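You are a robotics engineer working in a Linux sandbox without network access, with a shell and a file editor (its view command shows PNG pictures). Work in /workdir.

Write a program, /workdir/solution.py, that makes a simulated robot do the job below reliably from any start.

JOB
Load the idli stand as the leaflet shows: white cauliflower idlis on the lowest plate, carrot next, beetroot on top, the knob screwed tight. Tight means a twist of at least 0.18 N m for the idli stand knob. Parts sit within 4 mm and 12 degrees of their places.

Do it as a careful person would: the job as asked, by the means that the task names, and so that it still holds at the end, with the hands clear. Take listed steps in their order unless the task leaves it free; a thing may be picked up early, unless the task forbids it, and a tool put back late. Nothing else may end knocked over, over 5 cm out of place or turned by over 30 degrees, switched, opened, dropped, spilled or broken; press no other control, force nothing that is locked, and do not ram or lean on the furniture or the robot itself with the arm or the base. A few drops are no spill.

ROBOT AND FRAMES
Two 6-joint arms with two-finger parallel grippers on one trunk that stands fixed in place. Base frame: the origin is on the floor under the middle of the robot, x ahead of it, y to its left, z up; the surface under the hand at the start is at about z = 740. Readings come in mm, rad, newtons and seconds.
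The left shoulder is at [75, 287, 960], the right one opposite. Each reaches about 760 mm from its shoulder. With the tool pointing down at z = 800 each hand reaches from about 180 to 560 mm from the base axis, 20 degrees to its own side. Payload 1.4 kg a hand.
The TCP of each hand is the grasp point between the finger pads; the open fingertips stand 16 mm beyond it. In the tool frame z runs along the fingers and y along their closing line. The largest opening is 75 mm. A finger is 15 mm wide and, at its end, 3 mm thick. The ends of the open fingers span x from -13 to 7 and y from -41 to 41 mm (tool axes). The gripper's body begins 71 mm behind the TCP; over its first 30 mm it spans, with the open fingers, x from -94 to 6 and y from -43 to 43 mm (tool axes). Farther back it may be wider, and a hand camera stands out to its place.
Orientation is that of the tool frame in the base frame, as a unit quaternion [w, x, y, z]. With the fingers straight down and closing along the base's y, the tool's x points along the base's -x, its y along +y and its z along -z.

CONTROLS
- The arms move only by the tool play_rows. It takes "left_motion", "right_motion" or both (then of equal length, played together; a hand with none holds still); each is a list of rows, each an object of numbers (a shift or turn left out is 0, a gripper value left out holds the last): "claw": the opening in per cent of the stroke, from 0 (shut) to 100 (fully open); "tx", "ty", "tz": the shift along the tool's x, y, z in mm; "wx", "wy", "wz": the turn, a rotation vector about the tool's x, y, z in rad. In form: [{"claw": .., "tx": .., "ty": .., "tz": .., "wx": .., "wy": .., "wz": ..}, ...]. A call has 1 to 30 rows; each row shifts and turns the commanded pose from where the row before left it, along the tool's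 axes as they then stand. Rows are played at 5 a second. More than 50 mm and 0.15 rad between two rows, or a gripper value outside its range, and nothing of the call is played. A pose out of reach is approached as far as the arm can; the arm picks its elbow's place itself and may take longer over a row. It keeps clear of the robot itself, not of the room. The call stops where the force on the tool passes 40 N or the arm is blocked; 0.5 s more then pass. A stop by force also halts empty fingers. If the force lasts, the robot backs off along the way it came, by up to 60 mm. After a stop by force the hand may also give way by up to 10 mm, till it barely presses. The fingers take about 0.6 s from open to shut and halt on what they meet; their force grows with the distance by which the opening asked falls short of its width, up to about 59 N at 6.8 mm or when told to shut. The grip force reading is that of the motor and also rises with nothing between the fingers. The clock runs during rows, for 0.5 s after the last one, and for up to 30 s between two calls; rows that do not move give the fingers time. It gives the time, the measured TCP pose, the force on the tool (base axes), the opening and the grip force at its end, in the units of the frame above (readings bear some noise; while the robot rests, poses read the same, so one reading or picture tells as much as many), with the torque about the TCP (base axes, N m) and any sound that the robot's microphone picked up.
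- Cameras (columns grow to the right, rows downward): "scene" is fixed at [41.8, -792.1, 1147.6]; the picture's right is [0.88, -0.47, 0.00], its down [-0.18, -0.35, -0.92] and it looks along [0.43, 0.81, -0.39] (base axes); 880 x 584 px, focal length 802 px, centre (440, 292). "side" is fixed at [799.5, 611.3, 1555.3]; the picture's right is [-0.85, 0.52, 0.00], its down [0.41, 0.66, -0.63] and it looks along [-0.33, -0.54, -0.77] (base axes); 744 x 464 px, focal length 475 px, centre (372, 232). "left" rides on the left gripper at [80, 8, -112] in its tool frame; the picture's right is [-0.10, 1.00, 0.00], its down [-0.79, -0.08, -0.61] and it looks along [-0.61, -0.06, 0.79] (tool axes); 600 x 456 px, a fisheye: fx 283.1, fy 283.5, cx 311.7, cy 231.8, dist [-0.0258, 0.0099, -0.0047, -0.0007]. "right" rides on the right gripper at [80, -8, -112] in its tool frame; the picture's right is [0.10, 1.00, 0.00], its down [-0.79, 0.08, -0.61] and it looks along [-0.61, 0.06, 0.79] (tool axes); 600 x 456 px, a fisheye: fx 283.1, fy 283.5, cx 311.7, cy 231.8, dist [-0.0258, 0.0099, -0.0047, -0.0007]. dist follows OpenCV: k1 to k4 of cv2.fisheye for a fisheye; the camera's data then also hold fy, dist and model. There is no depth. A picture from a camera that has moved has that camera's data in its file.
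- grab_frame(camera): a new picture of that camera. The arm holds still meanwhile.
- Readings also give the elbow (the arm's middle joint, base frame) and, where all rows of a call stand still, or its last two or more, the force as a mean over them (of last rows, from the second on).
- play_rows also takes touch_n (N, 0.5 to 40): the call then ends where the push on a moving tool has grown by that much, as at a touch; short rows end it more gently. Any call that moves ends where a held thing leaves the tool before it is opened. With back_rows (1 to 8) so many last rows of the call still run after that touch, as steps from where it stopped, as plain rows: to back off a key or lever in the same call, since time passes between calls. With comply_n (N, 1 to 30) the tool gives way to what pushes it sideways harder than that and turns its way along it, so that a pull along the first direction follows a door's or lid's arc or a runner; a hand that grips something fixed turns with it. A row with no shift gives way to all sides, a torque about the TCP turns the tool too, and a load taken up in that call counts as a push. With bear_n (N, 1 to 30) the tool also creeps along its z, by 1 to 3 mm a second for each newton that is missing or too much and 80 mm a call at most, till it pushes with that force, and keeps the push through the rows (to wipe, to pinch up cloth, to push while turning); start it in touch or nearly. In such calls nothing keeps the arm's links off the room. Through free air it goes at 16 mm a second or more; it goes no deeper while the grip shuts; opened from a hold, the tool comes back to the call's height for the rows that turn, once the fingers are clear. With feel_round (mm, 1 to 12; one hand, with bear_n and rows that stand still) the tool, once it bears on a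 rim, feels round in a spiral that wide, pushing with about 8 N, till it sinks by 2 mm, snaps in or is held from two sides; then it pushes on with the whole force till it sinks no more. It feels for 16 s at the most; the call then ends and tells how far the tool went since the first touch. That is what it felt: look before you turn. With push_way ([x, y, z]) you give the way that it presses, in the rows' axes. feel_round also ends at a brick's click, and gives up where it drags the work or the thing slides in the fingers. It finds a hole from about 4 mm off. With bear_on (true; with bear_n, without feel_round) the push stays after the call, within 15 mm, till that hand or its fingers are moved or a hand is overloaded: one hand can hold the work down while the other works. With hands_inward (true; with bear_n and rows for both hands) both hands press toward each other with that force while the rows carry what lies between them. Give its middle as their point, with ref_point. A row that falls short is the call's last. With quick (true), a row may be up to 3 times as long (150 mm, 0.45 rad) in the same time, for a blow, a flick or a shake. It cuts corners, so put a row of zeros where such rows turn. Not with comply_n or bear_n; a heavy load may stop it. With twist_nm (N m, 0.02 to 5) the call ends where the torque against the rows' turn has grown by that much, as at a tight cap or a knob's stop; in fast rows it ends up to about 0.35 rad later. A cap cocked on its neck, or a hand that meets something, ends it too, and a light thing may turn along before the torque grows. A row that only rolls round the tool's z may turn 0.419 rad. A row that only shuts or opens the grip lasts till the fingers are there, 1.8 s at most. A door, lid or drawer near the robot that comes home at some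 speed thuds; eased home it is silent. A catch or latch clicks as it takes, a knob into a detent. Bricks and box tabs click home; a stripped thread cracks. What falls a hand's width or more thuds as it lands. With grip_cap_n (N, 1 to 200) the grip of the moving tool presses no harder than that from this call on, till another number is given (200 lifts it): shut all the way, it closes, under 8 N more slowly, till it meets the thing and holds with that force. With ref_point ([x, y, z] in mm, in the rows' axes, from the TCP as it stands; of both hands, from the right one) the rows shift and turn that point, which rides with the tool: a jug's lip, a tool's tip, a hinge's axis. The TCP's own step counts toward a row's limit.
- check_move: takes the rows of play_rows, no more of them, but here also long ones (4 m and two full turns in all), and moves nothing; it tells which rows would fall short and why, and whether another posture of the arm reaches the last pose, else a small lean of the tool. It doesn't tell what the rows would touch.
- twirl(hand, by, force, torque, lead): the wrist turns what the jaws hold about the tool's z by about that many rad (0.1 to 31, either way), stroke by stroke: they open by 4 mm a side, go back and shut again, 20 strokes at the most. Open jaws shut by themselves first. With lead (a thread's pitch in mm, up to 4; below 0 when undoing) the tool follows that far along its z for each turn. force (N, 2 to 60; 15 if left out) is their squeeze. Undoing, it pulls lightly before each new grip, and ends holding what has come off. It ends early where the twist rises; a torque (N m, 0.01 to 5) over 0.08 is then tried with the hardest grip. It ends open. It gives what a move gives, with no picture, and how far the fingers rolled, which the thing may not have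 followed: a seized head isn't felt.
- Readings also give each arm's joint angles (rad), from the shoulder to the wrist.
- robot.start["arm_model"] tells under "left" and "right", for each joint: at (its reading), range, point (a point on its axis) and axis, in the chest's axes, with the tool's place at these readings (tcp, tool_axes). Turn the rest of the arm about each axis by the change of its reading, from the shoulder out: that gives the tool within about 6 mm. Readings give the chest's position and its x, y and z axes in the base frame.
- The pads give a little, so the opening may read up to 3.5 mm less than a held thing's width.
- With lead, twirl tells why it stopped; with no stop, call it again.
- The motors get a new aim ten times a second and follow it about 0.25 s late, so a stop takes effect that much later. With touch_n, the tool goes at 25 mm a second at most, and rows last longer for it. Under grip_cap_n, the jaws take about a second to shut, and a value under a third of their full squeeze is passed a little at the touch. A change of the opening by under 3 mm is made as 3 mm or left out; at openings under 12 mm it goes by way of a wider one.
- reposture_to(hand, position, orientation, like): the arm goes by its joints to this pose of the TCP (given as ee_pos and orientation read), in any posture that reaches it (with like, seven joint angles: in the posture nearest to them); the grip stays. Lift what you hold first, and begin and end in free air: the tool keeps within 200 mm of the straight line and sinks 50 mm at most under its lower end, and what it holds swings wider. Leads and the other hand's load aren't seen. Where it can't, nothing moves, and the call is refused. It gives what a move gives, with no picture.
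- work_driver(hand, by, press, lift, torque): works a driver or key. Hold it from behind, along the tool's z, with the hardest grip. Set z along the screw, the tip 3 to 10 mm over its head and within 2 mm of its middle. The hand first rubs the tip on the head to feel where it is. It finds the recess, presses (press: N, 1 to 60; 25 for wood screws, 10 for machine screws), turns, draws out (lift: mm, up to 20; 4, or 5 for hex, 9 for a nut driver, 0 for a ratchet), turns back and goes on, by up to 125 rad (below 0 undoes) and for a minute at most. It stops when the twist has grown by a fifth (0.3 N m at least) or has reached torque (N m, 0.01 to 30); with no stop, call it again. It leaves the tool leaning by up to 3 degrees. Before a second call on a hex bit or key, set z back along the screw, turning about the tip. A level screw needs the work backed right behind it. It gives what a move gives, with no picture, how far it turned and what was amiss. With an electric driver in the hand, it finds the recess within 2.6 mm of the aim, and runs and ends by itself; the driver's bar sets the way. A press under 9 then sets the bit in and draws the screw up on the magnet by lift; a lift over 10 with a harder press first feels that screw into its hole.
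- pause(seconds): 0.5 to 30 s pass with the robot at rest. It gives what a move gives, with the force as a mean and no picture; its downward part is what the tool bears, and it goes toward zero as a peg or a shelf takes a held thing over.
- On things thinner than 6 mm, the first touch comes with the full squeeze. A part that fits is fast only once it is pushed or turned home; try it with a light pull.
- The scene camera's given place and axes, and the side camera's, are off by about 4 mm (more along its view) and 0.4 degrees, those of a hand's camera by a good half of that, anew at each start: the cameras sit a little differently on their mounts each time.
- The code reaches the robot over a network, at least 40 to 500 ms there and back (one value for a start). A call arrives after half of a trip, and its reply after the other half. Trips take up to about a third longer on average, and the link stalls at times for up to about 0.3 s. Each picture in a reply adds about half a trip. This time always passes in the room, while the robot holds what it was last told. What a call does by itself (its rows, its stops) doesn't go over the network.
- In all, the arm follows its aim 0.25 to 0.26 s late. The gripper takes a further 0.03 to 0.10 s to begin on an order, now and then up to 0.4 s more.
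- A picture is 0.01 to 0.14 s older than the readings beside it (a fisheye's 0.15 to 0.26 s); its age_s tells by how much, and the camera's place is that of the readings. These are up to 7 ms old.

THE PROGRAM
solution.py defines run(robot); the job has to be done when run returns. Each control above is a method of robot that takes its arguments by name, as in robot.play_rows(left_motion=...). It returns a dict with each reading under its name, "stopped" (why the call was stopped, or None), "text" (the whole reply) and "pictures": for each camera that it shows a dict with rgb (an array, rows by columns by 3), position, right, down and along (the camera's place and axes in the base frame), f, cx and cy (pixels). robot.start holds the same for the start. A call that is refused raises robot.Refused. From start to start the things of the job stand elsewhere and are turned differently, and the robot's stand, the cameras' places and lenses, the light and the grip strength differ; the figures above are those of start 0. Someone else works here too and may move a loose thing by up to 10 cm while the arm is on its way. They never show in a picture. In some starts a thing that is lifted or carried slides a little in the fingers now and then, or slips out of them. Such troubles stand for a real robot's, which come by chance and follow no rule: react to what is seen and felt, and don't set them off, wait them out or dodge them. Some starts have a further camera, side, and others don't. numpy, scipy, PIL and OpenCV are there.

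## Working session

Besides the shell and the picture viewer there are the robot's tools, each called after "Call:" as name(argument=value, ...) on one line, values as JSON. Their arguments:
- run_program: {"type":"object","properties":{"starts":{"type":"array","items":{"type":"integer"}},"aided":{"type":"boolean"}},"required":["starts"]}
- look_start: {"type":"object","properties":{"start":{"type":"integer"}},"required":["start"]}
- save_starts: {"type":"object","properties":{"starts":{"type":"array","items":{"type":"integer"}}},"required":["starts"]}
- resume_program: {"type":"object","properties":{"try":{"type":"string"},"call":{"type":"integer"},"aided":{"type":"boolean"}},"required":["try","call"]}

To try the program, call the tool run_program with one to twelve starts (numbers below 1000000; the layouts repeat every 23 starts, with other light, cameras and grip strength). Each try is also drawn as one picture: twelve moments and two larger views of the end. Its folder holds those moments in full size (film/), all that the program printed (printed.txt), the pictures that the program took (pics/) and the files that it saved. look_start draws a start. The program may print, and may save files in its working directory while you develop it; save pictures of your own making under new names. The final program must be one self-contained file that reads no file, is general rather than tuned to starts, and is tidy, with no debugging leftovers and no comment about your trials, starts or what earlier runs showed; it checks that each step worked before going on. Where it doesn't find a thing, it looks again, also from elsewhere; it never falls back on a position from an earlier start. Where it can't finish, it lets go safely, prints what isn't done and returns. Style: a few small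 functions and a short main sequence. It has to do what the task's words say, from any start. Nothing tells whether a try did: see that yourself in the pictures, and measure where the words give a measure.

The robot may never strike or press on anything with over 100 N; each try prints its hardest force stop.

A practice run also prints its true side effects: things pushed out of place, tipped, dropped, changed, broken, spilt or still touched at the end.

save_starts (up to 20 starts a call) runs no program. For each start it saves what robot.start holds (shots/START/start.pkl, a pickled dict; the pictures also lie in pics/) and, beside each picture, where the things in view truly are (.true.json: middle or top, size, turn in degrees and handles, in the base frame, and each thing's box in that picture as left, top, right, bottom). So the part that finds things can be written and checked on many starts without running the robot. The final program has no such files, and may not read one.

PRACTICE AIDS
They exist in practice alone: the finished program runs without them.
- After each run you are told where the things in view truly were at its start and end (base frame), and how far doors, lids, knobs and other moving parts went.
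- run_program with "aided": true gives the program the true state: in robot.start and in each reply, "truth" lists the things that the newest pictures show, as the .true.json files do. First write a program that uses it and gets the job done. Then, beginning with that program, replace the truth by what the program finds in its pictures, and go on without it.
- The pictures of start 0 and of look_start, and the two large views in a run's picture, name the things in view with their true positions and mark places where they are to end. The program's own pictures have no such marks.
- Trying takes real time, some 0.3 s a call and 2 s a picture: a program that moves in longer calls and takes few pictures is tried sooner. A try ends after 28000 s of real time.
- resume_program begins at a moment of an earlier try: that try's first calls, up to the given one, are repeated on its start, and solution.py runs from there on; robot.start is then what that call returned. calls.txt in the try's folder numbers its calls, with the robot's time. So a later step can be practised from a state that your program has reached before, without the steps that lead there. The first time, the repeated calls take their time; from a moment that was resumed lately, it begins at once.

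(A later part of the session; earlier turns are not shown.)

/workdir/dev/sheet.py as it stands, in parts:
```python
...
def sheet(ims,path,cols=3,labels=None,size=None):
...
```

Call:
run_program(starts=[67,68,70,71,72,73,74,75,76,77,79,84], aided=false)

```text
start 67: the program ran to its end; ended at 1461 s after 752 calls; force stops 0; side effects: none; picture: runs/019_start67/film.png
truly, at the start (base frame, mm): idli stand foot middle [514.0, 110.0, 825.0], turned 178.0 degrees; spacer middle [369.0, 36.0, 748.0], turned 44.0 degrees; idli plate middle [325.0, 315.0, 754.0], turned -80.0 degrees; small cauliflower idli middle [308.0, -71.0, 757.0], turned -100.0 degrees; small cauliflower idli middle [382.0, -146.0, 757.0], turned 5.0 degrees; small cauliflower idli middle [382.0, -296.0, 757.0], turned -68.0 degrees; small cauliflower idli middle [456.0, -220.0, 757.0], turned 156.0 degrees; spacer middle [277.0, 461.0, 748.0], turned 148.0 degrees; idli plate middle [516.0, 319.0, 754.0], turned -53.0 degrees; small carrot idli middle [308.0, -146.0, 757.0], turned 157.0 degrees; small carrot idli middle [308.0, -296.0, 757.0], turned -157.0 degrees; small carrot idli middle [382.0, -221.0, 757.0], turned 101.0 degrees; small carrot idli middle [456.0, -70.0, 757.0], turned -41.0 degrees; spacer middle [336.0, 101.0, 748.0], turned -105.0 degrees; idli plate middle [420.0, 485.0, 754.0], turned -105.0 degrees; small beetroot idli middle [308.0, -221.0, 757.0], turned 77.0 degrees
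truly, at the end (base frame, mm): idli stand foot middle [319.0, 77.0, 825.0], turned 164.0 degrees; spacer middle [319.0, 78.0, 846.0], turned 47.0 degrees; idli plate middle [318.0, 78.0, 780.0], turned -109.0 degrees; small cauliflower idli middle [362.0, 99.0, 784.0], turned -78.0 degrees; small cauliflower idli middle [274.0, 56.0, 784.0], turned 48.0 degrees; small cauliflower idli middle [297.0, 121.0, 784.0], turned -12.0 degrees; small cauliflower idli middle [339.0, 33.0, 784.0], turned 177.0 degrees; spacer middle [318.0, 78.0, 890.0], turned 124.0 degrees; idli plate middle [319.0, 78.0, 824.0], turned -109.0 degrees; small carrot idli middle [362.0, 98.0, 828.0], turned 172.0 degrees; small carrot idli middle [297.0, 122.0, 828.0], turned -123.0 degrees; small carrot idli middle [275.0, 57.0, 828.0], turned 147.0 degrees; small carrot idli middle [340.0, 33.0, 828.0], turned -56.0 degrees; spacer middle [319.0, 77.0, 758.0], turned -115.0 degrees; idli plate middle [319.0, 78.0, 868.0], turned 162.0 degrees; small beetroot idli middle [297.0, 121.0, 872.0], turned 59.0 degrees
spacer: the stand does not show where it was
spacer: the stand has been moved

start 68: the program ran to its end; ended at 1142 s after 687 calls; force stops 0; side effects: none; picture: runs/019_start68/film.png
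truly, at the start (base frame, mm): idli stand foot middle [454.0, 3.0, 825.0], turned -109.0 degrees; spacer middle [320.0, 13.0, 748.0], turned -86.0 degrees; idli plate middle [325.0, 215.0, 754.0], turned -80.0 degrees; small cauliflower idli middle [413.0, -173.0, 757.0], turned -101.0 degrees; small cauliflower idli middle [486.0, -249.0, 757.0], turned 3.0 degrees; small cauliflower idli middle [483.0, -399.0, 757.0], turned -69.0 degrees; small cauliflower idli middle [558.0, -325.0, 757.0], turned 155.0 degrees; spacer middle [303.0, 63.0, 748.0], turned -170.0 degrees; idli plate middle [525.0, 215.0, 754.0], turned -57.0 degrees; small carrot idli middle [412.0, -248.0, 757.0], turned 156.0 degrees; small carrot idli middle [409.0, -398.0, 757.0], turned -158.0 degrees; small carrot idli middle [484.0, -324.0, 757.0], turned 100.0 degrees; small carrot idli middle [561.0, -175.0, 757.0], turned -42.0 degrees; spacer middle [324.0, -392.0, 748.0], turned 159.0 degrees; idli plate middle [420.0, 385.0, 754.0], turned -105.0 degrees; small beetroot idli middle [410.0, -323.0, 757.0], turned 75.0 degrees
truly, at the end (base frame, mm): idli stand foot middle [319.0, -18.0, 825.0], turned -155.0 degrees; spacer middle [318.0, -18.0, 758.0], turned -101.0 degrees; idli plate middle [319.0, -18.0, 780.0], turned -63.0 degrees; small cauliflower idli middle [273.0, -2.0, 784.0], turned -27.0 degrees; small cauliflower idli middle [364.0, -33.0, 784.0], turned 28.0 degrees; small cauliflower idli middle [304.0, -64.0, 784.0], turned -114.0 degrees; small cauliflower idli middle [333.0, 29.0, 784.0], turned 142.0 degrees; spacer middle [318.0, -17.0, 846.0], turned -166.0 degrees; idli plate middle [319.0, -18.0, 824.0], turned 29.0 degrees; small carrot idli middle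 [272.0, -4.0, 828.0], turned 89.0 degrees; small carrot idli middle [333.0, 29.0, 828.0], turned -114.0 degrees; small carrot idli middle [365.0, -32.0, 828.0], turned 75.0 degrees; small carrot idli middle [305.0, -64.0, 828.0], turned -36.0 degrees; spacer middle [319.0, -17.0, 890.0], turned -178.0 degrees; idli plate middle [319.0, -18.0, 868.0], turned -158.0 degrees; small beetroot idli middle [363.0, -37.0, 872.0], turned 50.0 degrees

start 70: the program ran to its end; ended at 1120 s after 711 calls; force stops 0; side effects: none; picture: runs/019_start70/film.png
truly, at the start (base frame, mm): idli stand foot middle [488.0, 58.0, 825.0], turned -93.0 degrees; spacer middle [373.0, -19.0, 748.0], turned -69.0 degrees; idli plate middle [371.0, 264.0, 754.0], turned -84.0 degrees; small cauliflower idli middle [436.0, -142.0, 757.0], turned -100.0 degrees; small cauliflower idli middle [512.0, -216.0, 757.0], turned 5.0 degrees; small cauliflower idli middle [514.0, -366.0, 757.0], turned -67.0 degrees; small cauliflower idli middle [587.0, -290.0, 757.0], turned 157.0 degrees; spacer middle [630.0, 71.0, 748.0], turned 151.0 degrees; idli plate middle [570.0, 283.0, 754.0], turned -59.0 degrees; small carrot idli middle [438.0, -217.0, 757.0], turned 158.0 degrees; small carrot idli middle [440.0, -367.0, 757.0], turned -157.0 degrees; small carrot idli middle [513.0, -291.0, 757.0], turned 102.0 degrees; small carrot idli middle [584.0, -140.0, 757.0], turned -40.0 degrees; spacer middle [538.0, -43.0, 748.0], turned 154.0 degrees; idli plate middle [470.0, 435.0, 754.0], turned -105.0 degrees; small beetroot idli middle [439.0, -292.0, 757.0], turned 77.0 degrees
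truly, at the end (base frame, mm): idli stand foot middle [335.0, -25.0, 825.0], turned -169.0 degrees; spacer middle [336.0, -24.0, 802.0], turned -116.0 degrees; idli plate middle [336.0, -24.0, 780.0], turned -169.0 degrees; small cauliflower idli middle [375.0, -52.0, 784.0], turned -128.0 degrees; small cauliflower idli middle [294.0, 3.0, 784.0], turned 7.0 degrees; small cauliflower idli middle [364.0, 17.0, 784.0], turned -7.0 degrees; small cauliflower idli middle [309.0, -64.0, 784.0], turned 178.0 degrees; spacer middle [334.0, -25.0, 890.0], turned 101.0 degrees; idli plate middle [336.0, -24.0, 824.0], turned -170.0 degrees; small carrot idli middle [376.0, -53.0, 828.0], turned 70.0 degrees; small carrot idli middle [296.0, 3.0, 828.0], turned -136.0 degrees; small carrot idli middle [364.0, 15.0, 828.0], turned 85.0 degrees; small carrot idli middle [308.0, -65.0, 828.0], turned 10.0 degrees; spacer middle [335.0, -25.0, 846.0], turned 125.0 degrees; idli plate middle [335.0, -24.0, 868.0], turned -169.0 degrees; small beetroot idli middle [362.0, 15.0, 872.0], turned 38.0 degrees
foot: the fingers did not close squarely on the spacer
foot: the fingers did not close squarely on the foot

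start 71: the program ran to its end; ended at 1203 s after 671 calls; force stops 0; side effects: none; picture: runs/019_start71/film.png
truly, at the start (base frame, mm): idli stand foot middle [458.0, -53.0, 825.0], turned -90.0 degrees; spacer middle [305.0, 288.0, 748.0], turned 6.0 degrees; idli plate middle [362.0, 137.0, 754.0], turned -80.0 degrees; small cauliflower idli middle [407.0, -245.0, 757.0], turned -100.0 degrees; small cauliflower idli middle [481.0, -319.0, 757.0], turned 5.0 degrees; small cauliflower idli middle [483.0, -469.0, 757.0], turned -67.0 degrees; small cauliflower idli middle [556.0, -394.0, 757.0], turned 157.0 degrees; spacer middle [626.0, -8.0, 748.0], turned 139.0 degrees; idli plate middle [578.0, 170.0, 754.0], turned -57.0 degrees; small carrot idli middle [407.0, -320.0, 757.0], turned 157.0 degrees; small carrot idli middle [409.0, -470.0, 757.0], turned -157.0 degrees; small carrot idli middle [482.0, -394.0, 757.0], turned 101.0 degrees; small carrot idli middle [555.0, -244.0, 757.0], turned -40.0 degrees; spacer middle [581.0, -68.0, 748.0], turned 68.0 degrees; idli plate middle [470.0, 335.0, 754.0], turned -105.0 degrees; small beetroot idli middle [408.0, -395.0, 757.0], turned 77.0 degrees
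truly, at the end (base frame, mm): idli stand foot middle [320.0, -53.0, 825.0], turned -159.0 degrees; spacer middle [319.0, -53.0, 846.0], turned -15.0 degrees; idli plate middle [320.0, -53.0, 780.0], turned 112.0 degrees; small cauliflower idli middle [340.0, -8.0, 784.0], turned -121.0 degrees; small cauliflower idli middle [364.0, -73.0, 784.0], turned 14.0 degrees; small cauliflower idli middle [300.0, -98.0, 784.0], turned -110.0 degrees; small cauliflower idli middle [275.0, -34.0, 784.0], turned -172.0 degrees; spacer middle [319.0, -53.0, 890.0], turned 156.0 degrees; idli plate middle [320.0, -53.0, 824.0], turned 113.0 degrees; small carrot idli middle [338.0, -8.0, 828.0], turned -155.0 degrees; small carrot idli middle [301.0, -98.0, 828.0], turned -176.0 degrees; small carrot idli middle [274.0, -35.0, 828.0], turned 172.0 degrees; small carrot idli middle [364.0, -72.0, 828.0], turned -62.0 degrees; spacer middle [319.0, -53.0, 802.0], turned 43.0 degrees; idli plate middle [320.0, -53.0, 868.0], turned -159.0 degrees; small beetroot idli middle [339.0, -8.0, 872.0], turned 67.0 degrees
foot: the fingers did not close squarely on the foot
carrot: the idli does not show where it was

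start 72: the program ran to its end; ended at 1109 s after 696 calls; force stops 0; side effects: none; picture: runs/019_start72/film.png
truly, at the start (base frame, mm): idli stand foot middle [491.0, -45.0, 825.0], turned 175.0 degrees; spacer middle [348.0, 97.0, 748.0], turned -31.0 degrees; idli plate middle [332.0, 215.0, 754.0], turned -92.0 degrees; small cauliflower idli middle [344.0, -194.0, 757.0], turned -100.0 degrees; small cauliflower idli middle [418.0, -268.0, 757.0], turned 5.0 degrees; small cauliflower idli middle [418.0, -418.0, 757.0], turned -68.0 degrees; small cauliflower idli middle [492.0, -343.0, 757.0], turned 157.0 degrees; spacer middle [249.0, -33.0, 748.0], turned -169.0 degrees; idli plate middle [541.0, 152.0, 754.0], turned -11.0 degrees; small carrot idli middle [344.0, -269.0, 757.0], turned 157.0 degrees; small carrot idli middle [344.0, -419.0, 757.0], turned -157.0 degrees; small carrot idli middle [418.0, -343.0, 757.0], turned 101.0 degrees; small carrot idli middle [492.0, -193.0, 757.0], turned -41.0 degrees; spacer middle [322.0, -72.0, 748.0], turned 89.0 degrees; idli plate middle [420.0, 385.0, 754.0], turned -105.0 degrees; small beetroot idli middle [344.0, -344.0, 757.0], turned 77.0 degrees
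truly, at the end (base frame, mm): idli stand foot middle [299.0, -29.0, 825.0], turned -142.0 degrees; spacer middle [298.0, -28.0, 758.0], turned -52.0 degrees; idli plate middle [299.0, -29.0, 780.0], turned -140.0 degrees; small cauliflower idli middle [250.0, -25.0, 784.0], turned -13.0 degrees; small cauliflower idli middle [347.0, -34.0, 784.0], turned 42.0 degrees; small cauliflower idli middle [303.0, 20.0, 784.0], turned 100.0 degrees; small cauliflower idli middle [294.0, -77.0, 784.0], turned 157.0 degrees; spacer middle [298.0, -29.0, 890.0], turned 158.0 degrees; idli plate middle [299.0, -29.0, 824.0], turned -49.0 degrees; small carrot idli middle [250.0, -26.0, 828.0], turned -176.0 degrees; small carrot idli middle [347.0, -32.0, 828.0], turned 141.0 degrees; small carrot idli middle [302.0, 19.0, 828.0], turned -151.0 degrees; small carrot idli middle [296.0, -78.0, 828.0], turned -153.0 degrees; spacer middle [299.0, -29.0, 802.0], turned 68.0 degrees; idli plate middle [299.0, -29.0, 868.0], turned -140.0 degrees; small beetroot idli middle [303.0, 19.0, 872.0], turned 71.0 degrees
foot: the fingers did not close squarely on the foot

start 73: the program ran to its end; ended at 1454 s after 751 calls; force stops 0; side effects: none; picture: runs/019_start73/film.png
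truly, at the start (base frame, mm): idli stand foot middle [455.0, -12.0, 825.0], turned -75.0 degrees; spacer middle [342.0, -10.0, 748.0], turned 25.0 degrees; idli plate middle [431.0, 212.0, 754.0], turned -87.0 degrees; small cauliflower idli middle [416.0, -177.0, 757.0], turned -105.0 degrees; small cauliflower idli middle [485.0, -257.0, 757.0], turned 0.0 degrees; small cauliflower idli middle [474.0, -407.0, 757.0], turned -72.0 degrees; small cauliflower idli middle [553.0, -337.0, 757.0], turned 152.0 degrees; spacer middle [626.0, 82.0, 748.0], turned -154.0 degrees; idli plate middle [629.0, 241.0, 754.0], turned -50.0 degrees; small carrot idli middle [411.0, -252.0, 757.0], turned 153.0 degrees; small carrot idli middle [400.0, -401.0, 757.0], turned -162.0 degrees; small carrot idli middle [479.0, -332.0, 757.0], turned 97.0 degrees; small carrot idli middle [564.0, -187.0, 757.0], turned -45.0 degrees; spacer middle [580.0, 61.0, 748.0], turned 142.0 degrees; idli plate middle [520.0, 385.0, 754.0], turned -105.0 degrees; small beetroot idli middle [405.0, -326.0, 757.0], turned 72.0 degrees
truly, at the end (base frame, mm): idli stand foot middle [357.0, 42.0, 825.0], turned -139.0 degrees; spacer middle [357.0, 42.0, 802.0], turned 114.0 degrees; idli plate middle [356.0, 42.0, 780.0], turned 40.0 degrees; small cauliflower idli middle [406.0, 37.0, 784.0], turned -124.0 degrees; small cauliflower idli middle [361.0, 90.0, 784.0], turned 20.0 degrees; small cauliflower idli middle [353.0, -8.0, 784.0], turned -102.0 degrees; small cauliflower idli middle [308.0, 46.0, 784.0], turned 42.0 degrees; spacer middle [357.0, 42.0, 890.0], turned 176.0 degrees; idli plate middle [357.0, 42.0, 824.0], turned 37.0 degrees; small carrot idli middle [405.0, 35.0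, 828.0], turned 99.0 degrees; small carrot idli middle [363.0, 90.0, 828.0], turned -162.0 degrees; small carrot idli middle [349.0, -7.0, 828.0], turned 52.0 degrees; small carrot idli middle [309.0, 48.0, 828.0], turned -78.0 degrees; spacer middle [356.0, 41.0, 758.0], turned 113.0 degrees; idli plate middle [357.0, 42.0, 868.0], turned -143.0 degrees; small beetroot idli middle [363.0, 90.0, 872.0], turned 58.0 degrees
foot: the fingers did not close squarely on the foot
white: the idli slipped out of the fingers
knob: the knob does not show where it was
knob: the knob does not show where it was

start 74: the program ran to its end; ended at 1149 s after 672 calls; force stops 0; side effects: none; picture: runs/019_start74/film.png
truly, at the start (base frame, mm): idli stand foot middle [548.0, -13.0, 825.0], turned -142.0 degrees; spacer middle [347.0, -12.0, 748.0], turned 1.0 degrees; idli plate middle [425.0, 215.0, 754.0], turned -80.0 degrees; small cauliflower idli middle [431.0, -167.0, 757.0], turned -101.0 degrees; small cauliflower idli middle [505.0, -242.0, 757.0], turned 4.0 degrees; small cauliflower idli middle [505.0, -392.0, 757.0], turned -68.0 degrees; small cauliflower idli middle [579.0, -317.0, 757.0], turned 156.0 degrees; spacer middle [417.0, -41.0, 748.0], turned -108.0 degrees; idli plate middle [615.0, 215.0, 754.0], turned -55.0 degrees; small carrot idli middle [431.0, -242.0, 757.0], turned 157.0 degrees; small carrot idli middle [431.0, -392.0, 757.0], turned -158.0 degrees; small carrot idli middle [505.0, -317.0, 757.0], turned 101.0 degrees; small carrot idli middle [579.0, -167.0, 757.0], turned -41.0 degrees; spacer middle [323.0, -254.0, 748.0], turned -132.0 degrees; idli plate middle [520.0, 385.0, 754.0], turned -105.0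 degrees; small beetroot idli middle [431.0, -317.0, 757.0], turned 76.0 degrees
truly, at the end (base frame, mm): idli stand foot middle [365.0, -47.0, 825.0], turned -175.0 degrees; spacer middle [365.0, -47.0, 802.0], turned -63.0 degrees; idli plate middle [365.0, -47.0, 780.0], turned -177.0 degrees; small cauliflower idli middle [397.0, -10.0, 784.0], turned -134.0 degrees; small cauliflower idli middle [402.0, -80.0, 784.0], turned 0.0 degrees; small cauliflower idli middle [328.0, -14.0, 784.0], turned 64.0 degrees; small cauliflower idli middle [333.0, -84.0, 784.0], turned 169.0 degrees; spacer middle [365.0, -47.0, 890.0], turned -154.0 degrees; idli plate middle [366.0, -46.0, 824.0], turned 3.0 degrees; small carrot idli middle [402.0, -79.0, 828.0], turned 63.0 degrees; small carrot idli middle [330.0, -14.0, 828.0], turned -112.0 degrees; small carrot idli middle [333.0, -82.0, 828.0], turned 29.0 degrees; small carrot idli middle [398.0, -9.0, 828.0], turned -44.0 degrees; spacer middle [366.0, -47.0, 846.0], turned -155.0 degrees; idli plate middle [366.0, -47.0, 868.0], turned -178.0 degrees; small beetroot idli middle [399.0, -12.0, 872.0], turned 43.0 degrees

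start 75: the program ran to its end; ended at 979 s after 516 calls; force stops 0; side effects: none; picture: runs/019_start75/film.png
truly, at the start (base frame, mm): idli stand foot middle [493.0, 94.0, 825.0], turned -93.0 degrees; spacer middle [317.0, 189.0, 748.0], turned 153.0 degrees; idli plate middle [378.0, 315.0, 754.0], turned -88.0 degrees; small cauliflower idli middle [416.0, -95.0, 757.0], turned -85.0 degrees; small cauliflower idli middle [508.0, -147.0, 757.0], turned 20.0 degrees; small cauliflower idli middle [548.0, -292.0, 757.0], turned -52.0 degrees; small cauliflower idli middle [599.0, -199.0, 757.0], turned 172.0 degrees; spacer middle [396.0, 51.0, 748.0], turned -143.0 degrees; idli plate middle [565.0, 313.0, 754.0], turned -59.0 degrees; small carrot idli middle [437.0, -167.0, 757.0], turned 173.0 degrees; small carrot idli middle [477.0, -312.0, 757.0], turned -142.0 degrees; small carrot idli middle [528.0, -219.0, 757.0], turned 117.0 degrees; small carrot idli middle [559.0, -55.0, 757.0], turned -25.0 degrees; spacer middle [376.0, 158.0, 748.0], turned -117.0 degrees; idli plate middle [470.0, 485.0, 754.0], turned -105.0 degrees; small beetroot idli middle [457.0, -239.0, 757.0], turned 92.0 degrees
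truly, at the end (base frame, mm): idli stand foot middle [320.0, 25.0, 825.0], turned -131.0 degrees; spacer middle [313.0, 108.0, 748.0], turned 157.0 degrees; idli plate middle [321.0, 25.0, 780.0], turned -131.0 degrees; small cauliflower idli middle [369.0, 28.0, 784.0], turned -85.0 degrees; small cauliflower idli middle [317.0, 74.0, 784.0], turned 19.0 degrees; small cauliflower idli middle [272.0, 21.0, 784.0], turned 107.0 degrees; small cauliflower idli middle [324.0, -23.0, 784.0], turned -149.0 degrees; spacer middle [320.0, 25.0, 846.0], turned -154.0 degrees; idli plate middle [320.0, 25.0, 824.0], turned 44.0 degrees; small carrot idli middle [322.0, 74.0, 828.0], turned 173.0 degrees; small carrot idli middle [271.0, 25.0, 828.0], turned -121.0 degrees; small carrot idli middle [370.0, 25.0, 828.0], turned 111.0 degrees; small carrot idli middle [319.0, -24.0, 828.0], turned -29.0 degrees; spacer middle [321.0, 26.0, 758.0], turned 37.0 degrees; idli plate middle [320.0, 25.0, 868.0], turned -45.0 degrees; small beetroot idli middle [320.0, 73.0, 872.0], turned 94.0 degrees
foot: the fingers did not close squarely on the foot
spacer: the fingers did not close squarely on the spacer
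spacer: the spacer cannot be moved
spacer: the spacer cannot be moved
spacer: the spacer cannot be moved
spacer: the spacer cannot be moved
spacer: the spacer cannot be moved
spacer: the spacer cannot be moved
spacer: the spacer cannot be moved
spacer: the spacer cannot be moved
spacer: the spacer cannot be moved
spacer: the spacer cannot be moved
Stopped: the step "spacer" did not work. Not done: spacer, knob, tightening

start 76: the program ran to its end; ended at 1206 s after 726 calls; force stops 0; side effects: none; picture: runs/019_start76/film.png
truly, at the start (base frame, mm): idli stand foot middle [493.0, -74.0, 825.0], turned -88.0 degrees; spacer middle [594.0, -53.0, 748.0], turned -67.0 degrees; idli plate middle [368.0, 168.0, 754.0], turned -84.0 degrees; small cauliflower idli middle [338.0, -217.0, 757.0], turned -102.0 degrees; small cauliflower idli middle [411.0, -293.0, 757.0], turned 3.0 degrees; small cauliflower idli middle [408.0, -443.0, 757.0], turned -69.0 degrees; small cauliflower idli middle [483.0, -369.0, 757.0], turned 155.0 degrees; spacer middle [325.0, 41.0, 748.0], turned -39.0 degrees; idli plate middle [578.0, 134.0, 754.0], turned 5.0 degrees; small carrot idli middle [337.0, -292.0, 757.0], turned 156.0 degrees; small carrot idli middle [334.0, -442.0, 757.0], turned -159.0 degrees; small carrot idli middle [409.0, -368.0, 757.0], turned 100.0 degrees; small carrot idli middle [486.0, -219.0, 757.0], turned -42.0 degrees; spacer middle [380.0, 17.0, 748.0], turned -15.0 degrees; idli plate middle [470.0, 335.0, 754.0], turned -105.0 degrees; small beetroot idli middle [335.0, -367.0, 757.0], turned 75.0 degrees
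truly, at the end (base frame, mm): idli stand foot middle [304.0, -15.0, 825.0], turned -154.0 degrees; spacer middle [304.0, -14.0, 890.0], turned 138.0 degrees; idli plate middle [304.0, -15.0, 780.0], turned -153.0 degrees; small cauliflower idli middle [318.0, 31.0, 784.0], turned -106.0 degrees; small cauliflower idli middle [350.0, -30.0, 784.0], turned 18.0 degrees; small cauliflower idli middle [257.0, 1.0, 784.0], turned 63.0 degrees; small cauliflower idli middle [289.0, -61.0, 784.0], turned 143.0 degrees; spacer middle [303.0, -14.0, 802.0], turned -64.0 degrees; idli plate middle [304.0, -14.0, 824.0], turned -63.0 degrees; small carrot idli middle [350.0, -29.0, 828.0], turned 101.0 degrees; small carrot idli middle [320.0, 33.0, 828.0], turned 178.0 degrees; small carrot idli middle [258.0, 0.0, 828.0], turned 176.0 degrees; small carrot idli middle [289.0, -61.0, 828.0], turned -167.0 degrees; spacer middle [304.0, -15.0, 846.0], turned -59.0 degrees; idli plate middle [304.0, -14.0, 868.0], turned -154.0 degrees; small beetroot idli middle [350.0, -31.0, 872.0], turned 50.0 degrees
foot: the fingers did not close squarely on the foot

start 77: the program ran to its end; ended at 1119 s after 693 calls; force stops 0; side effects: none; picture: runs/019_start77/film.png
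truly, at the start (base frame, mm): idli stand foot middle [484.0, 29.0, 825.0], turned -99.0 degrees; spacer middle [285.0, -64.0, 748.0], turned -164.0 degrees; idli plate middle [375.0, 265.0, 754.0], turned -80.0 degrees; small cauliflower idli middle [400.0, -134.0, 757.0], turned -98.0 degrees; small cauliflower idli middle [478.0, -206.0, 757.0], turned 7.0 degrees; small cauliflower idli middle [485.0, -355.0, 757.0], turned -65.0 degrees; small cauliflower idli middle [555.0, -277.0, 757.0], turned 159.0 degrees; spacer middle [364.0, 70.0, 748.0], turned 165.0 degrees; idli plate middle [595.0, 252.0, 754.0], turned -52.0 degrees; small carrot idli middle [404.0, -209.0, 757.0], turned 160.0 degrees; small carrot idli middle [411.0, -359.0, 757.0], turned -155.0 degrees; small carrot idli middle [481.0, -280.0, 757.0], turned 103.0 degrees; small carrot idli middle [548.0, -127.0, 757.0], turned -38.0 degrees; spacer middle [313.0, 102.0, 748.0], turned -44.0 degrees; idli plate middle [470.0, 435.0, 754.0], turned -105.0 degrees; small beetroot idli middle [407.0, -284.0, 757.0], turned 79.0 degrees
truly, at the end (base frame, mm): idli stand foot middle [309.0, 58.0, 825.0], turned -145.0 degrees; spacer middle [309.0, 59.0, 758.0], turned -145.0 degrees; idli plate middle [309.0, 58.0, 780.0], turned -144.0 degrees; small cauliflower idli middle [317.0, 106.0, 784.0], turned -143.0 degrees; small cauliflower idli middle [261.0, 66.0, 784.0], turned 170.0 degrees; small cauliflower idli middle [357.0, 51.0, 784.0], turned -9.0 degrees; small cauliflower idli middle [301.0, 10.0, 784.0], turned -175.0 degrees; spacer middle [309.0, 58.0, 890.0], turned 148.0 degrees; idli plate middle [309.0, 58.0, 824.0], turned 124.0 degrees; small carrot idli middle [319.0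, 105.0, 828.0], turned 145.0 degrees; small carrot idli middle [357.0, 49.0, 828.0], turned 140.0 degrees; small carrot idli middle [261.0, 67.0, 828.0], turned -145.0 degrees; small carrot idli middle [299.0, 10.0, 828.0], turned -26.0 degrees; spacer middle [309.0, 58.0, 802.0], turned -69.0 degrees; idli plate middle [309.0, 58.0, 868.0], turned -145.0 degrees; small beetroot idli middle [318.0, 106.0, 872.0], turned 63.0 degrees
foot: the fingers did not close squarely on the foot

start 79: the program ran to its end; ended at 1155 s after 697 calls; force stops 0; side effects: none; picture: runs/019_start79/film.png
truly, at the start (base frame, mm): idli stand foot middle [500.0, 60.0, 825.0], turned -90.0 degrees; spacer middle [359.0, 48.0, 748.0], turned -3.0 degrees; idli plate middle [381.0, 243.0, 754.0], turned -87.0 degrees; small cauliflower idli middle [438.0, -133.0, 757.0], turned -108.0 degrees; small cauliflower idli middle [502.0, -217.0, 757.0], turned -3.0 degrees; small cauliflower idli middle [483.0, -366.0, 757.0], turned -75.0 degrees; small cauliflower idli middle [566.0, -300.0, 757.0], turned 149.0 degrees; spacer middle [393.0, 5.0, 748.0], turned 102.0 degrees; idli plate middle [574.0, 263.0, 754.0], turned -55.0 degrees; small carrot idli middle [429.0, -208.0, 757.0], turned 150.0 degrees; small carrot idli middle [410.0, -356.0, 757.0], turned -165.0 degrees; small carrot idli middle [493.0, -291.0, 757.0], turned 94.0 degrees; small carrot idli middle [585.0, -151.0, 757.0], turned -48.0 degrees; spacer middle [292.0, -65.0, 748.0], turned -96.0 degrees; idli plate middle [470.0, 435.0, 754.0], turned -105.0 degrees; small beetroot idli middle [419.0, -282.0, 757.0], turned 69.0 degrees
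truly, at the end (base frame, mm): idli stand foot middle [359.0, 63.0, 825.0], turned -151.0 degrees; spacer middle [359.0, 64.0, 802.0], turned -40.0 degrees; idli plate middle [359.0, 62.0, 780.0], turned 31.0 degrees; small cauliflower idli middle [370.0, 111.0, 784.0], turned -161.0 degrees; small cauliflower idli middle [312.0, 74.0, 784.0], turned 48.0 degrees; small cauliflower idli middle [406.0, 51.0, 784.0], turned -104.0 degrees; small cauliflower idli middle [348.0, 15.0, 784.0], turned -178.0 degrees; spacer middle [359.0, 64.0, 846.0], turned 94.0 degrees; idli plate middle [359.0, 63.0, 824.0], turned 31.0 degrees; small carrot idli middle [407.0, 51.0, 828.0], turned 98.0 degrees; small carrot idli middle [371.0, 110.0, 828.0], turned -166.0 degrees; small carrot idli middle [311.0, 75.0, 828.0], turned -159.0 degrees; small carrot idli middle [348.0, 15.0, 828.0], turned -30.0 degrees; spacer middle [358.0, 63.0, 758.0], turned -76.0 degrees; idli plate middle [359.0, 63.0, 868.0], turned -144.0 degrees; small beetroot idli middle [367.0, 111.0, 872.0], turned 49.0 degrees
foot: the fingers did not close squarely on the foot
spacer: the fingers did not close squarely on the spacer

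start 84: the program ran to its end; ended at 1425 s after 857 calls; force stops 0; side effects: none; picture: runs/019_start84/film.png
truly, at the start (base frame, mm): idli stand foot middle [513.0, 42.0, 825.0], turned -103.0 degrees; spacer middle [319.0, 22.0, 748.0], turned 110.0 degrees; idli plate middle [279.0, 252.0, 754.0], turned -89.0 degrees; small cauliflower idli middle [268.0, -138.0, 757.0], turned -103.0 degrees; small cauliflower idli middle [339.0, -217.0, 757.0], turned 2.0 degrees; small cauliflower idli middle [332.0, -366.0, 757.0], turned -71.0 degrees; small cauliflower idli middle [410.0, -295.0, 757.0], turned 154.0 degrees; spacer middle [403.0, 26.0, 748.0], turned -20.0 degrees; idli plate middle [491.0, 288.0, 754.0], turned -50.0 degrees; small carrot idli middle [265.0, -213.0, 757.0], turned 154.0 degrees; small carrot idli middle [259.0, -363.0, 757.0], turned -160.0 degrees; small carrot idli middle [336.0, -292.0, 757.0], turned 98.0 degrees; small carrot idli middle [416.0, -145.0, 757.0], turned -43.0 degrees; spacer middle [216.0, -10.0, 748.0], turned 123.0 degrees; idli plate middle [370.0, 435.0, 754.0], turned -105.0 degrees; small beetroot idli middle [262.0, -288.0, 757.0], turned 74.0 degrees
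truly, at the end (base frame, mm): idli stand foot middle [322.0, 72.0, 825.0], turned -147.0 degrees; spacer middle [321.0, 72.0, 802.0], turned 73.0 degrees; idli plate middle [321.0, 72.0, 780.0], turned -60.0 degrees; small cauliflower idli middle [369.0, 60.0, 784.0], turned -72.0 degrees; small cauliflower idli middle [274.0, 84.0, 784.0], turned 119.0 degrees; small cauliflower idli middle [334.0, 118.0, 784.0], turned -55.0 degrees; small cauliflower idli middle [309.0, 24.0, 784.0], turned 144.0 degrees; spacer middle [321.0, 72.0, 846.0], turned -171.0 degrees; idli plate middle [321.0, 72.0, 824.0], turned 33.0 degrees; small carrot idli middle [332.0, 120.0, 828.0], turned 120.0 degrees; small carrot idli middle [369.0, 61.0, 828.0], turned -67.0 degrees; small carrot idli middle [273.0, 81.0, 828.0], turned -175.0 degrees; small carrot idli middle [311.0, 24.0, 828.0], turned -147.0 degrees; spacer middle [321.0, 72.0, 758.0], turned -15.0 degrees; idli plate middle [322.0, 72.0, 868.0], turned -146.0 degrees; small beetroot idli middle [370.0, 63.0, 872.0], turned 148.0 degrees
foot: the spacer slipped out of the fingers
foot: the fingers did not close squarely on the foot
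beetroot: the idli slipped out of the fingers
spacer: the spacer slipped out of the fingers
```

```bash
cd /workdir; ls runs/019_start75 runs/019_start75/film; ls runs/019_start75/pics | tail -8; ls runs/019_start75/pics | wc -l; head -c 1500 runs/019_start75/calls.txt; echo; tail -75 runs/019_start75/calls.txt | cut -c1-200; cat dev/sheet.py; df -h /workdir | tail -1
```

```text
runs/019_start75:
calls.txt
film
film.png
pics
printed.txt
solution.py

runs/019_start75/film:
00_0s.png
01_44s.png
02_87s.png
03_124s.png
04_173s.png
05_241s.png
06_299s.png
07_419s.png
08_583s.png
09_723s.png
10_846s.png
11_979s.png
562_right.json
562_right.png
564_right.json
564_right.png
567_right.json
567_right.png
569_right.json
569_right.png
288
1 1.5 s reposture_to
2 2.4 s reposture_to
3 5.5 s play_rows
4 5.6 s grab_frame
5 11.7 s play_rows
6 11.8 s grab_frame
7 15.7 s play_rows
8 15.9 s grab_frame
9 20.9 s play_rows
10 21.1 s grab_frame
11 23.6 s play_rows
12 23.8 s grab_frame
13 26.4 s play_rows
14 26.5 s grab_frame
15 30.4 s play_rows
16 30.5 s grab_frame
17 36.2 s play_rows
18 36.4 s grab_frame
19 40.1 s play_rows
20 40.9 s reposture_to
21 44.0 s play_rows
22 44.1 s grab_frame
23 49.9 s play_rows
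24 50.1 s grab_frame
25 52.5 s play_rows
26 52.6 s grab_frame
27 56.9 s play_rows
28 57.1 s grab_frame
29 60.3 s play_rows
30 60.4 s grab_frame
31 63.2 s play_rows
32 63.4 s grab_frame
33 67.6 s play_rows
34 67.8 s grab_frame
35 69.5 s play_rows
36 69.6 s grab_frame
37 73.6 s play_rows
38 73.7 s grab_frame
39 78.1 s play_rows
40 78.2 s grab_frame
41 82.7 s play_rows
42 82.8 s grab_frame
43 86.7 s play_rows
44 86.9 s grab_frame
45 92.3 s play_rows
46 92.4 s grab_frame
47 94.4 s play_rows
48 94.5 s grab_frame
49 98.6 s play_rows
50 99.5 s reposture_to
51 100.5 s play_rows
52 104.2 s play_rows
53 104.3 s grab_frame
54 106.8 s play_rows
55 107.9 s play_rows
56 108.9 s play_rows
57 111.0 s play_rows
58 111.1 s grab_frame
59 114.7 s play_rows
60 114.8 s grab_frame
61 117.1 s play_rows
62 118.8 s play_rows
63 119.8 s play_rows
64 120.8 s play_rows
65 122.5 s play_rows
66 122.6 s grab_frame
67 124.5 s play_rows
68 127.9 s play_rows
69 128.1 s grab_frame
70 130.5 s play_rows
71 131.5 s play_rows
72 133.6 s play_rows
73 133.7 s g
442 770.5 s grab_frame
443 772.9 s play_rows
444 773.9 s play_rows
445 774.9 s play_rows
446 776.0 s play_rows
447 777.6 s play_rows
448 779.4 s play_rows
449 782.7 s play_rows
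450 782.8 s grab_frame
451 785.3 s play_rows
452 787.0 s play_rows
453 789.0 s play_rows
454 789.2 s grab_frame
455 792.6 s play_rows
456 792.7 s grab_frame
457 795.0 s play_rows
458 796.1 s play_rows
459 797.1 s play_rows
460 798.1 s play_rows
461 799.2 s play_rows
462 800.8 s play_rows
463 803.1 s play_rows
464 807.9 s play_rows
465 808.0 s grab_frame
466 810.7 s play_rows
467 813.0 s play_rows
468 815.0 s play_rows
469 815.2 s grab_frame
470 820.0 s play_rows
471 820.1 s grab_frame
472 820.8 s grab_frame
473 824.5 s play_rows
474 824.6 s grab_frame
475 828.5 s play_rows
476 828.6 s grab_frame
477 831.0 s play_rows
478 832.1 s play_rows
479 833.1 s play_rows
480 834.8 s play_rows
481 836.3 s play_rows
482 839.0 s play_rows
483 839.1 s grab_frame
484 841.7 s play_rows
485 843.9 s play_rows
486 845.9 s play_rows
487 846.0 s grab_frame
488 851.5 s play_rows
489 851.6 s grab_frame
490 853.9 s play_rows
491 854.9 s play_rows
492 855.9 s play_rows
493 857.0 s play_rows
494 858.6 s play_rows
495 864.0 s play_rows
496 864.1 s grab_frame
497 877.2 s play_rows
498 877.3 s grab_frame
499 887.7 s play_rows
500 887.8 s grab_frame
501 898.7 s play_rows
502 898.9 s grab_frame
503 909.5 s play_rows
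504 909.7 s grab_frame
505 920.4 s play_rows
506 920.5 s grab_frame
507 930.5 s play_rows
508 930.7 s grab_frame
509 942.1 s play_rows
510 942.2 s grab_frame
511 953.5 s play_rows
512 953.7 s grab_frame
513 964.9 s play_rows
514 965.0 s grab_frame
515 977.9 s play_rows
516 978.7 s reposture_to
import cv2,numpy as np
def sheet(ims,path,cols=3,labels=None,size=None):
    h,w=size[::-1] if size else ims[0].shape[:2]; out=[]
    for i,m in enumerate(ims):
        m=np.ascontiguousarray(m)
        if m.ndim==2: m=np.dstack([m]*3)
        m=cv2.resize(np.clip(m,0,255).astype(np.uint8),(w,h),interpolation=cv2.INTER_CUBIC)
        if labels: cv2.putText(m,str(labels[i]),(4,16),0,.55,(255,255,0),1,cv2.LINE_AA)
        out.append(m)
    while len(out)%cols: out.append(out[0]*0)
    cv2.imwrite(path,np.vstack([np.hstack(out[i:i+cols]) for i in range(0,len(out),cols)])[...,::-1])
/dev/vda        252G   13G   70G  15% /
```

View /workdir/runs/019_start75/film.png

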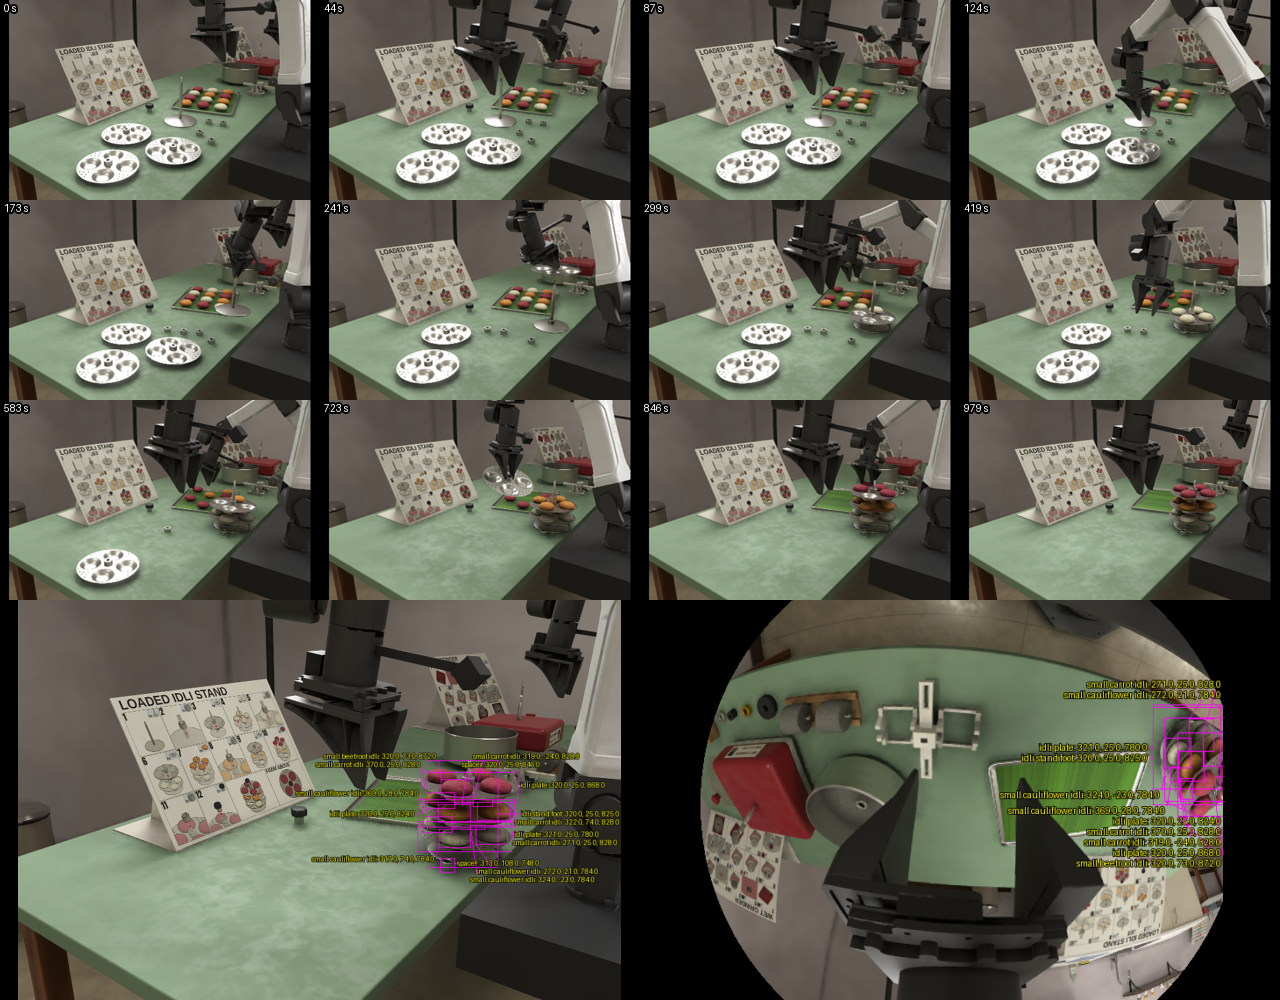

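```bash
cd /workdir && ls runs/019_start75/pics | grep png | tr '\n' ' '; echo; grep grab runs/019_start75/calls.txt | awk '{printf "%s:%s ",$1,$2}'; cat runs/019_start75/pics/004_*.json 2>/dev/null| head -c 600
```

```text
000_left.png 000_right.png 000_scene.png 000_side.png 005_left.png 008_left.png 010_left.png 013_left.png 015_left.png 018_left.png 020_left.png 023_left.png 028_right.png 031_right.png 033_right.png 036_right.png 038_right.png 041_right.png 043_right.png 046_right.png 048_right.png 051_right.png 053_right.png 056_right.png 059_right.png 061_right.png 068_left.png 074_left.png 076_left.png 083_left.png 087_left.png 092_left.png 095_left.png 102_left.png 105_left.png 112_left.png 116_left.png 120_left.png 123_left.png 129_left.png 133_left.png 141_left.png 144_left.png 146_left.png 158_left.png 162_left.png 168_left.png 171_left.png 173_left.png 186_left.png 192_right.png 197_right.png 199_right.png 208_right.png 213_right.png 216_right.png 225_right.png 229_right.png 232_right.png 241_right.png 246_right.png 248_right.png 256_right.png 261_left.png 271_left.png 273_left.png 275_left.png 277_left.png 279_left.png 281_left.png 284_left.png 286_left.png 288_left.png 290_left.png 292_left.png 294_left.png 297_left.png 299_left.png 301_left.png 303_left.png 307_right.png 309_right.png 311_right.png 317_left.png 321_left.png 323_left.png 325_left.png 333_left.png 336_left.png 340_left.png 344_left.png 346_left.png 355_left.png 360_right.png 367_right.png 369_right.png 370_right.png 372_right.png 374_right.png 384_right.png 388_right.png 390_right.png 402_right.png 407_right.png 409_right.png 417_right.png 422_right.png 425_right.png 433_right.png 438_left.png 442_left.png 445_left.png 447_left.png 454_left.png 458_left.png 462_left.png 466_left.png 468_left.png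 481_left.png 486_right.png 491_right.png 493_right.png 501_right.png 505_right.png 507_right.png 517_right.png 521_right.png 523_right.png 524_right.png 526_right.png 528_right.png 535_right.png 540_right.png 542_right.png 549_right.png 551_right.png 553_right.png 556_right.png 558_right.png 560_right.png 562_right.png 564_right.png 567_right.png 569_right.png 
4:5.6 6:11.8 8:15.9 10:21.1 12:23.8 14:26.5 16:30.5 18:36.4 22:44.1 24:50.1 26:52.6 28:57.1 30:60.4 32:63.4 34:67.8 36:69.6 38:73.7 40:78.2 42:82.8 44:86.9 46:92.4 48:94.5 53:104.3 58:111.1 60:114.8 66:122.6 69:128.1 73:133.7 75:139.4 81:147.3 84:152.2 90:160.0 93:164.1 97:170.3 99:173.1 105:181.1 108:187.7 115:196.5 117:204.1 119:206.7 130:222.0 133:227.2 139:235.0 141:240.6 143:243.2 155:259.6 160:269.1 165:276.6 167:280.8 175:293.1 179:299.6 182:309.9 190:324.0 194:330.9 196:337.2 205:351.4 209:358.1 211:361.9 218:374.8 223:384.1 232:394.7 234:399.7 236:405.4 238:408.0 240:412.1 242:415.1 244:419.2 246:423.0 248:427.6 250:431.4 252:434.7 254:439.2 256:442.3 258:444.7 260:446.9 262:450.1 266:457.5 268:461.5 270:463.8 275:471.9 279:477.5 281:484.6 283:487.2 290:498.2 293:504.6 297:510.5 300:521.5 302:524.2 311:536.6 316:548.6 322:556.9 324:560.9 325:561.7 327:564.9 329:568.8 338:583.5 342:590.1 344:593.4 356:610.2 360:617.2 362:624.4 370:637.0 375:644.6 377:650.4 385:661.8 390:674.1 394:679.9 396:685.1 398:687.7 405:697.7 409:709.7 413:716.0 416:728.0 418:730.6 431:746.3 436:757.9 440:764.3 442:770.5 450:782.8 454:789.2 456:792.7 465:808.0 469:815.2 471:820.1 472:820.8 474:824.6 476:828.6 483:839.1 487:846.0 489:851.6 496:864.1 498:877.3 500:887.8 502:898.9 504:909.7 506:920.5 508:930.7 510:942.2 512:953.7 514:965.0 
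```

```bash
cd /workdir && cat > dev/pics.py <<'E'
"""pics.py RUN n1 n2 a-b: a sheet of the pictures that a try took."""
import sys,glob,cv2; sys.path.insert(0,'/workdir/dev')
from sheet import sheet
ims=[];lab=[];args=sys.argv[1:]
while args:
    run=args.pop(0); ns=[]
    while args and '_' not in args[0]: ns.append(args.pop(0))
    F=sorted(glob.glob(f'/workdir/runs/{run}/pics/*.png'),key=lambda f:int(f.split('/')[-1].split('_')[0]))
    for a in ns:
        a,b=map(int,(a.split('-')*2)[:2])
        for f in F:
            if a<=int(f.split('/')[-1].split('_')[0])<=b: ims.append(cv2.imread(f)[...,::-1]); lab.append(run.split('start')[1]+':'+f.split('/')[-1][:-4])
cols=1 if len(ims)==1 else 2 if len(ims)<=4 else 3 if len(ims)<=9 else 4
sheet(ims,'/workdir/tmp/a.png',cols,lab,(600,456) if cols<4 else (450,342))
E
python3 dev/pics.py 019_start75 256-281 317-325
```

```text
(no output)
```

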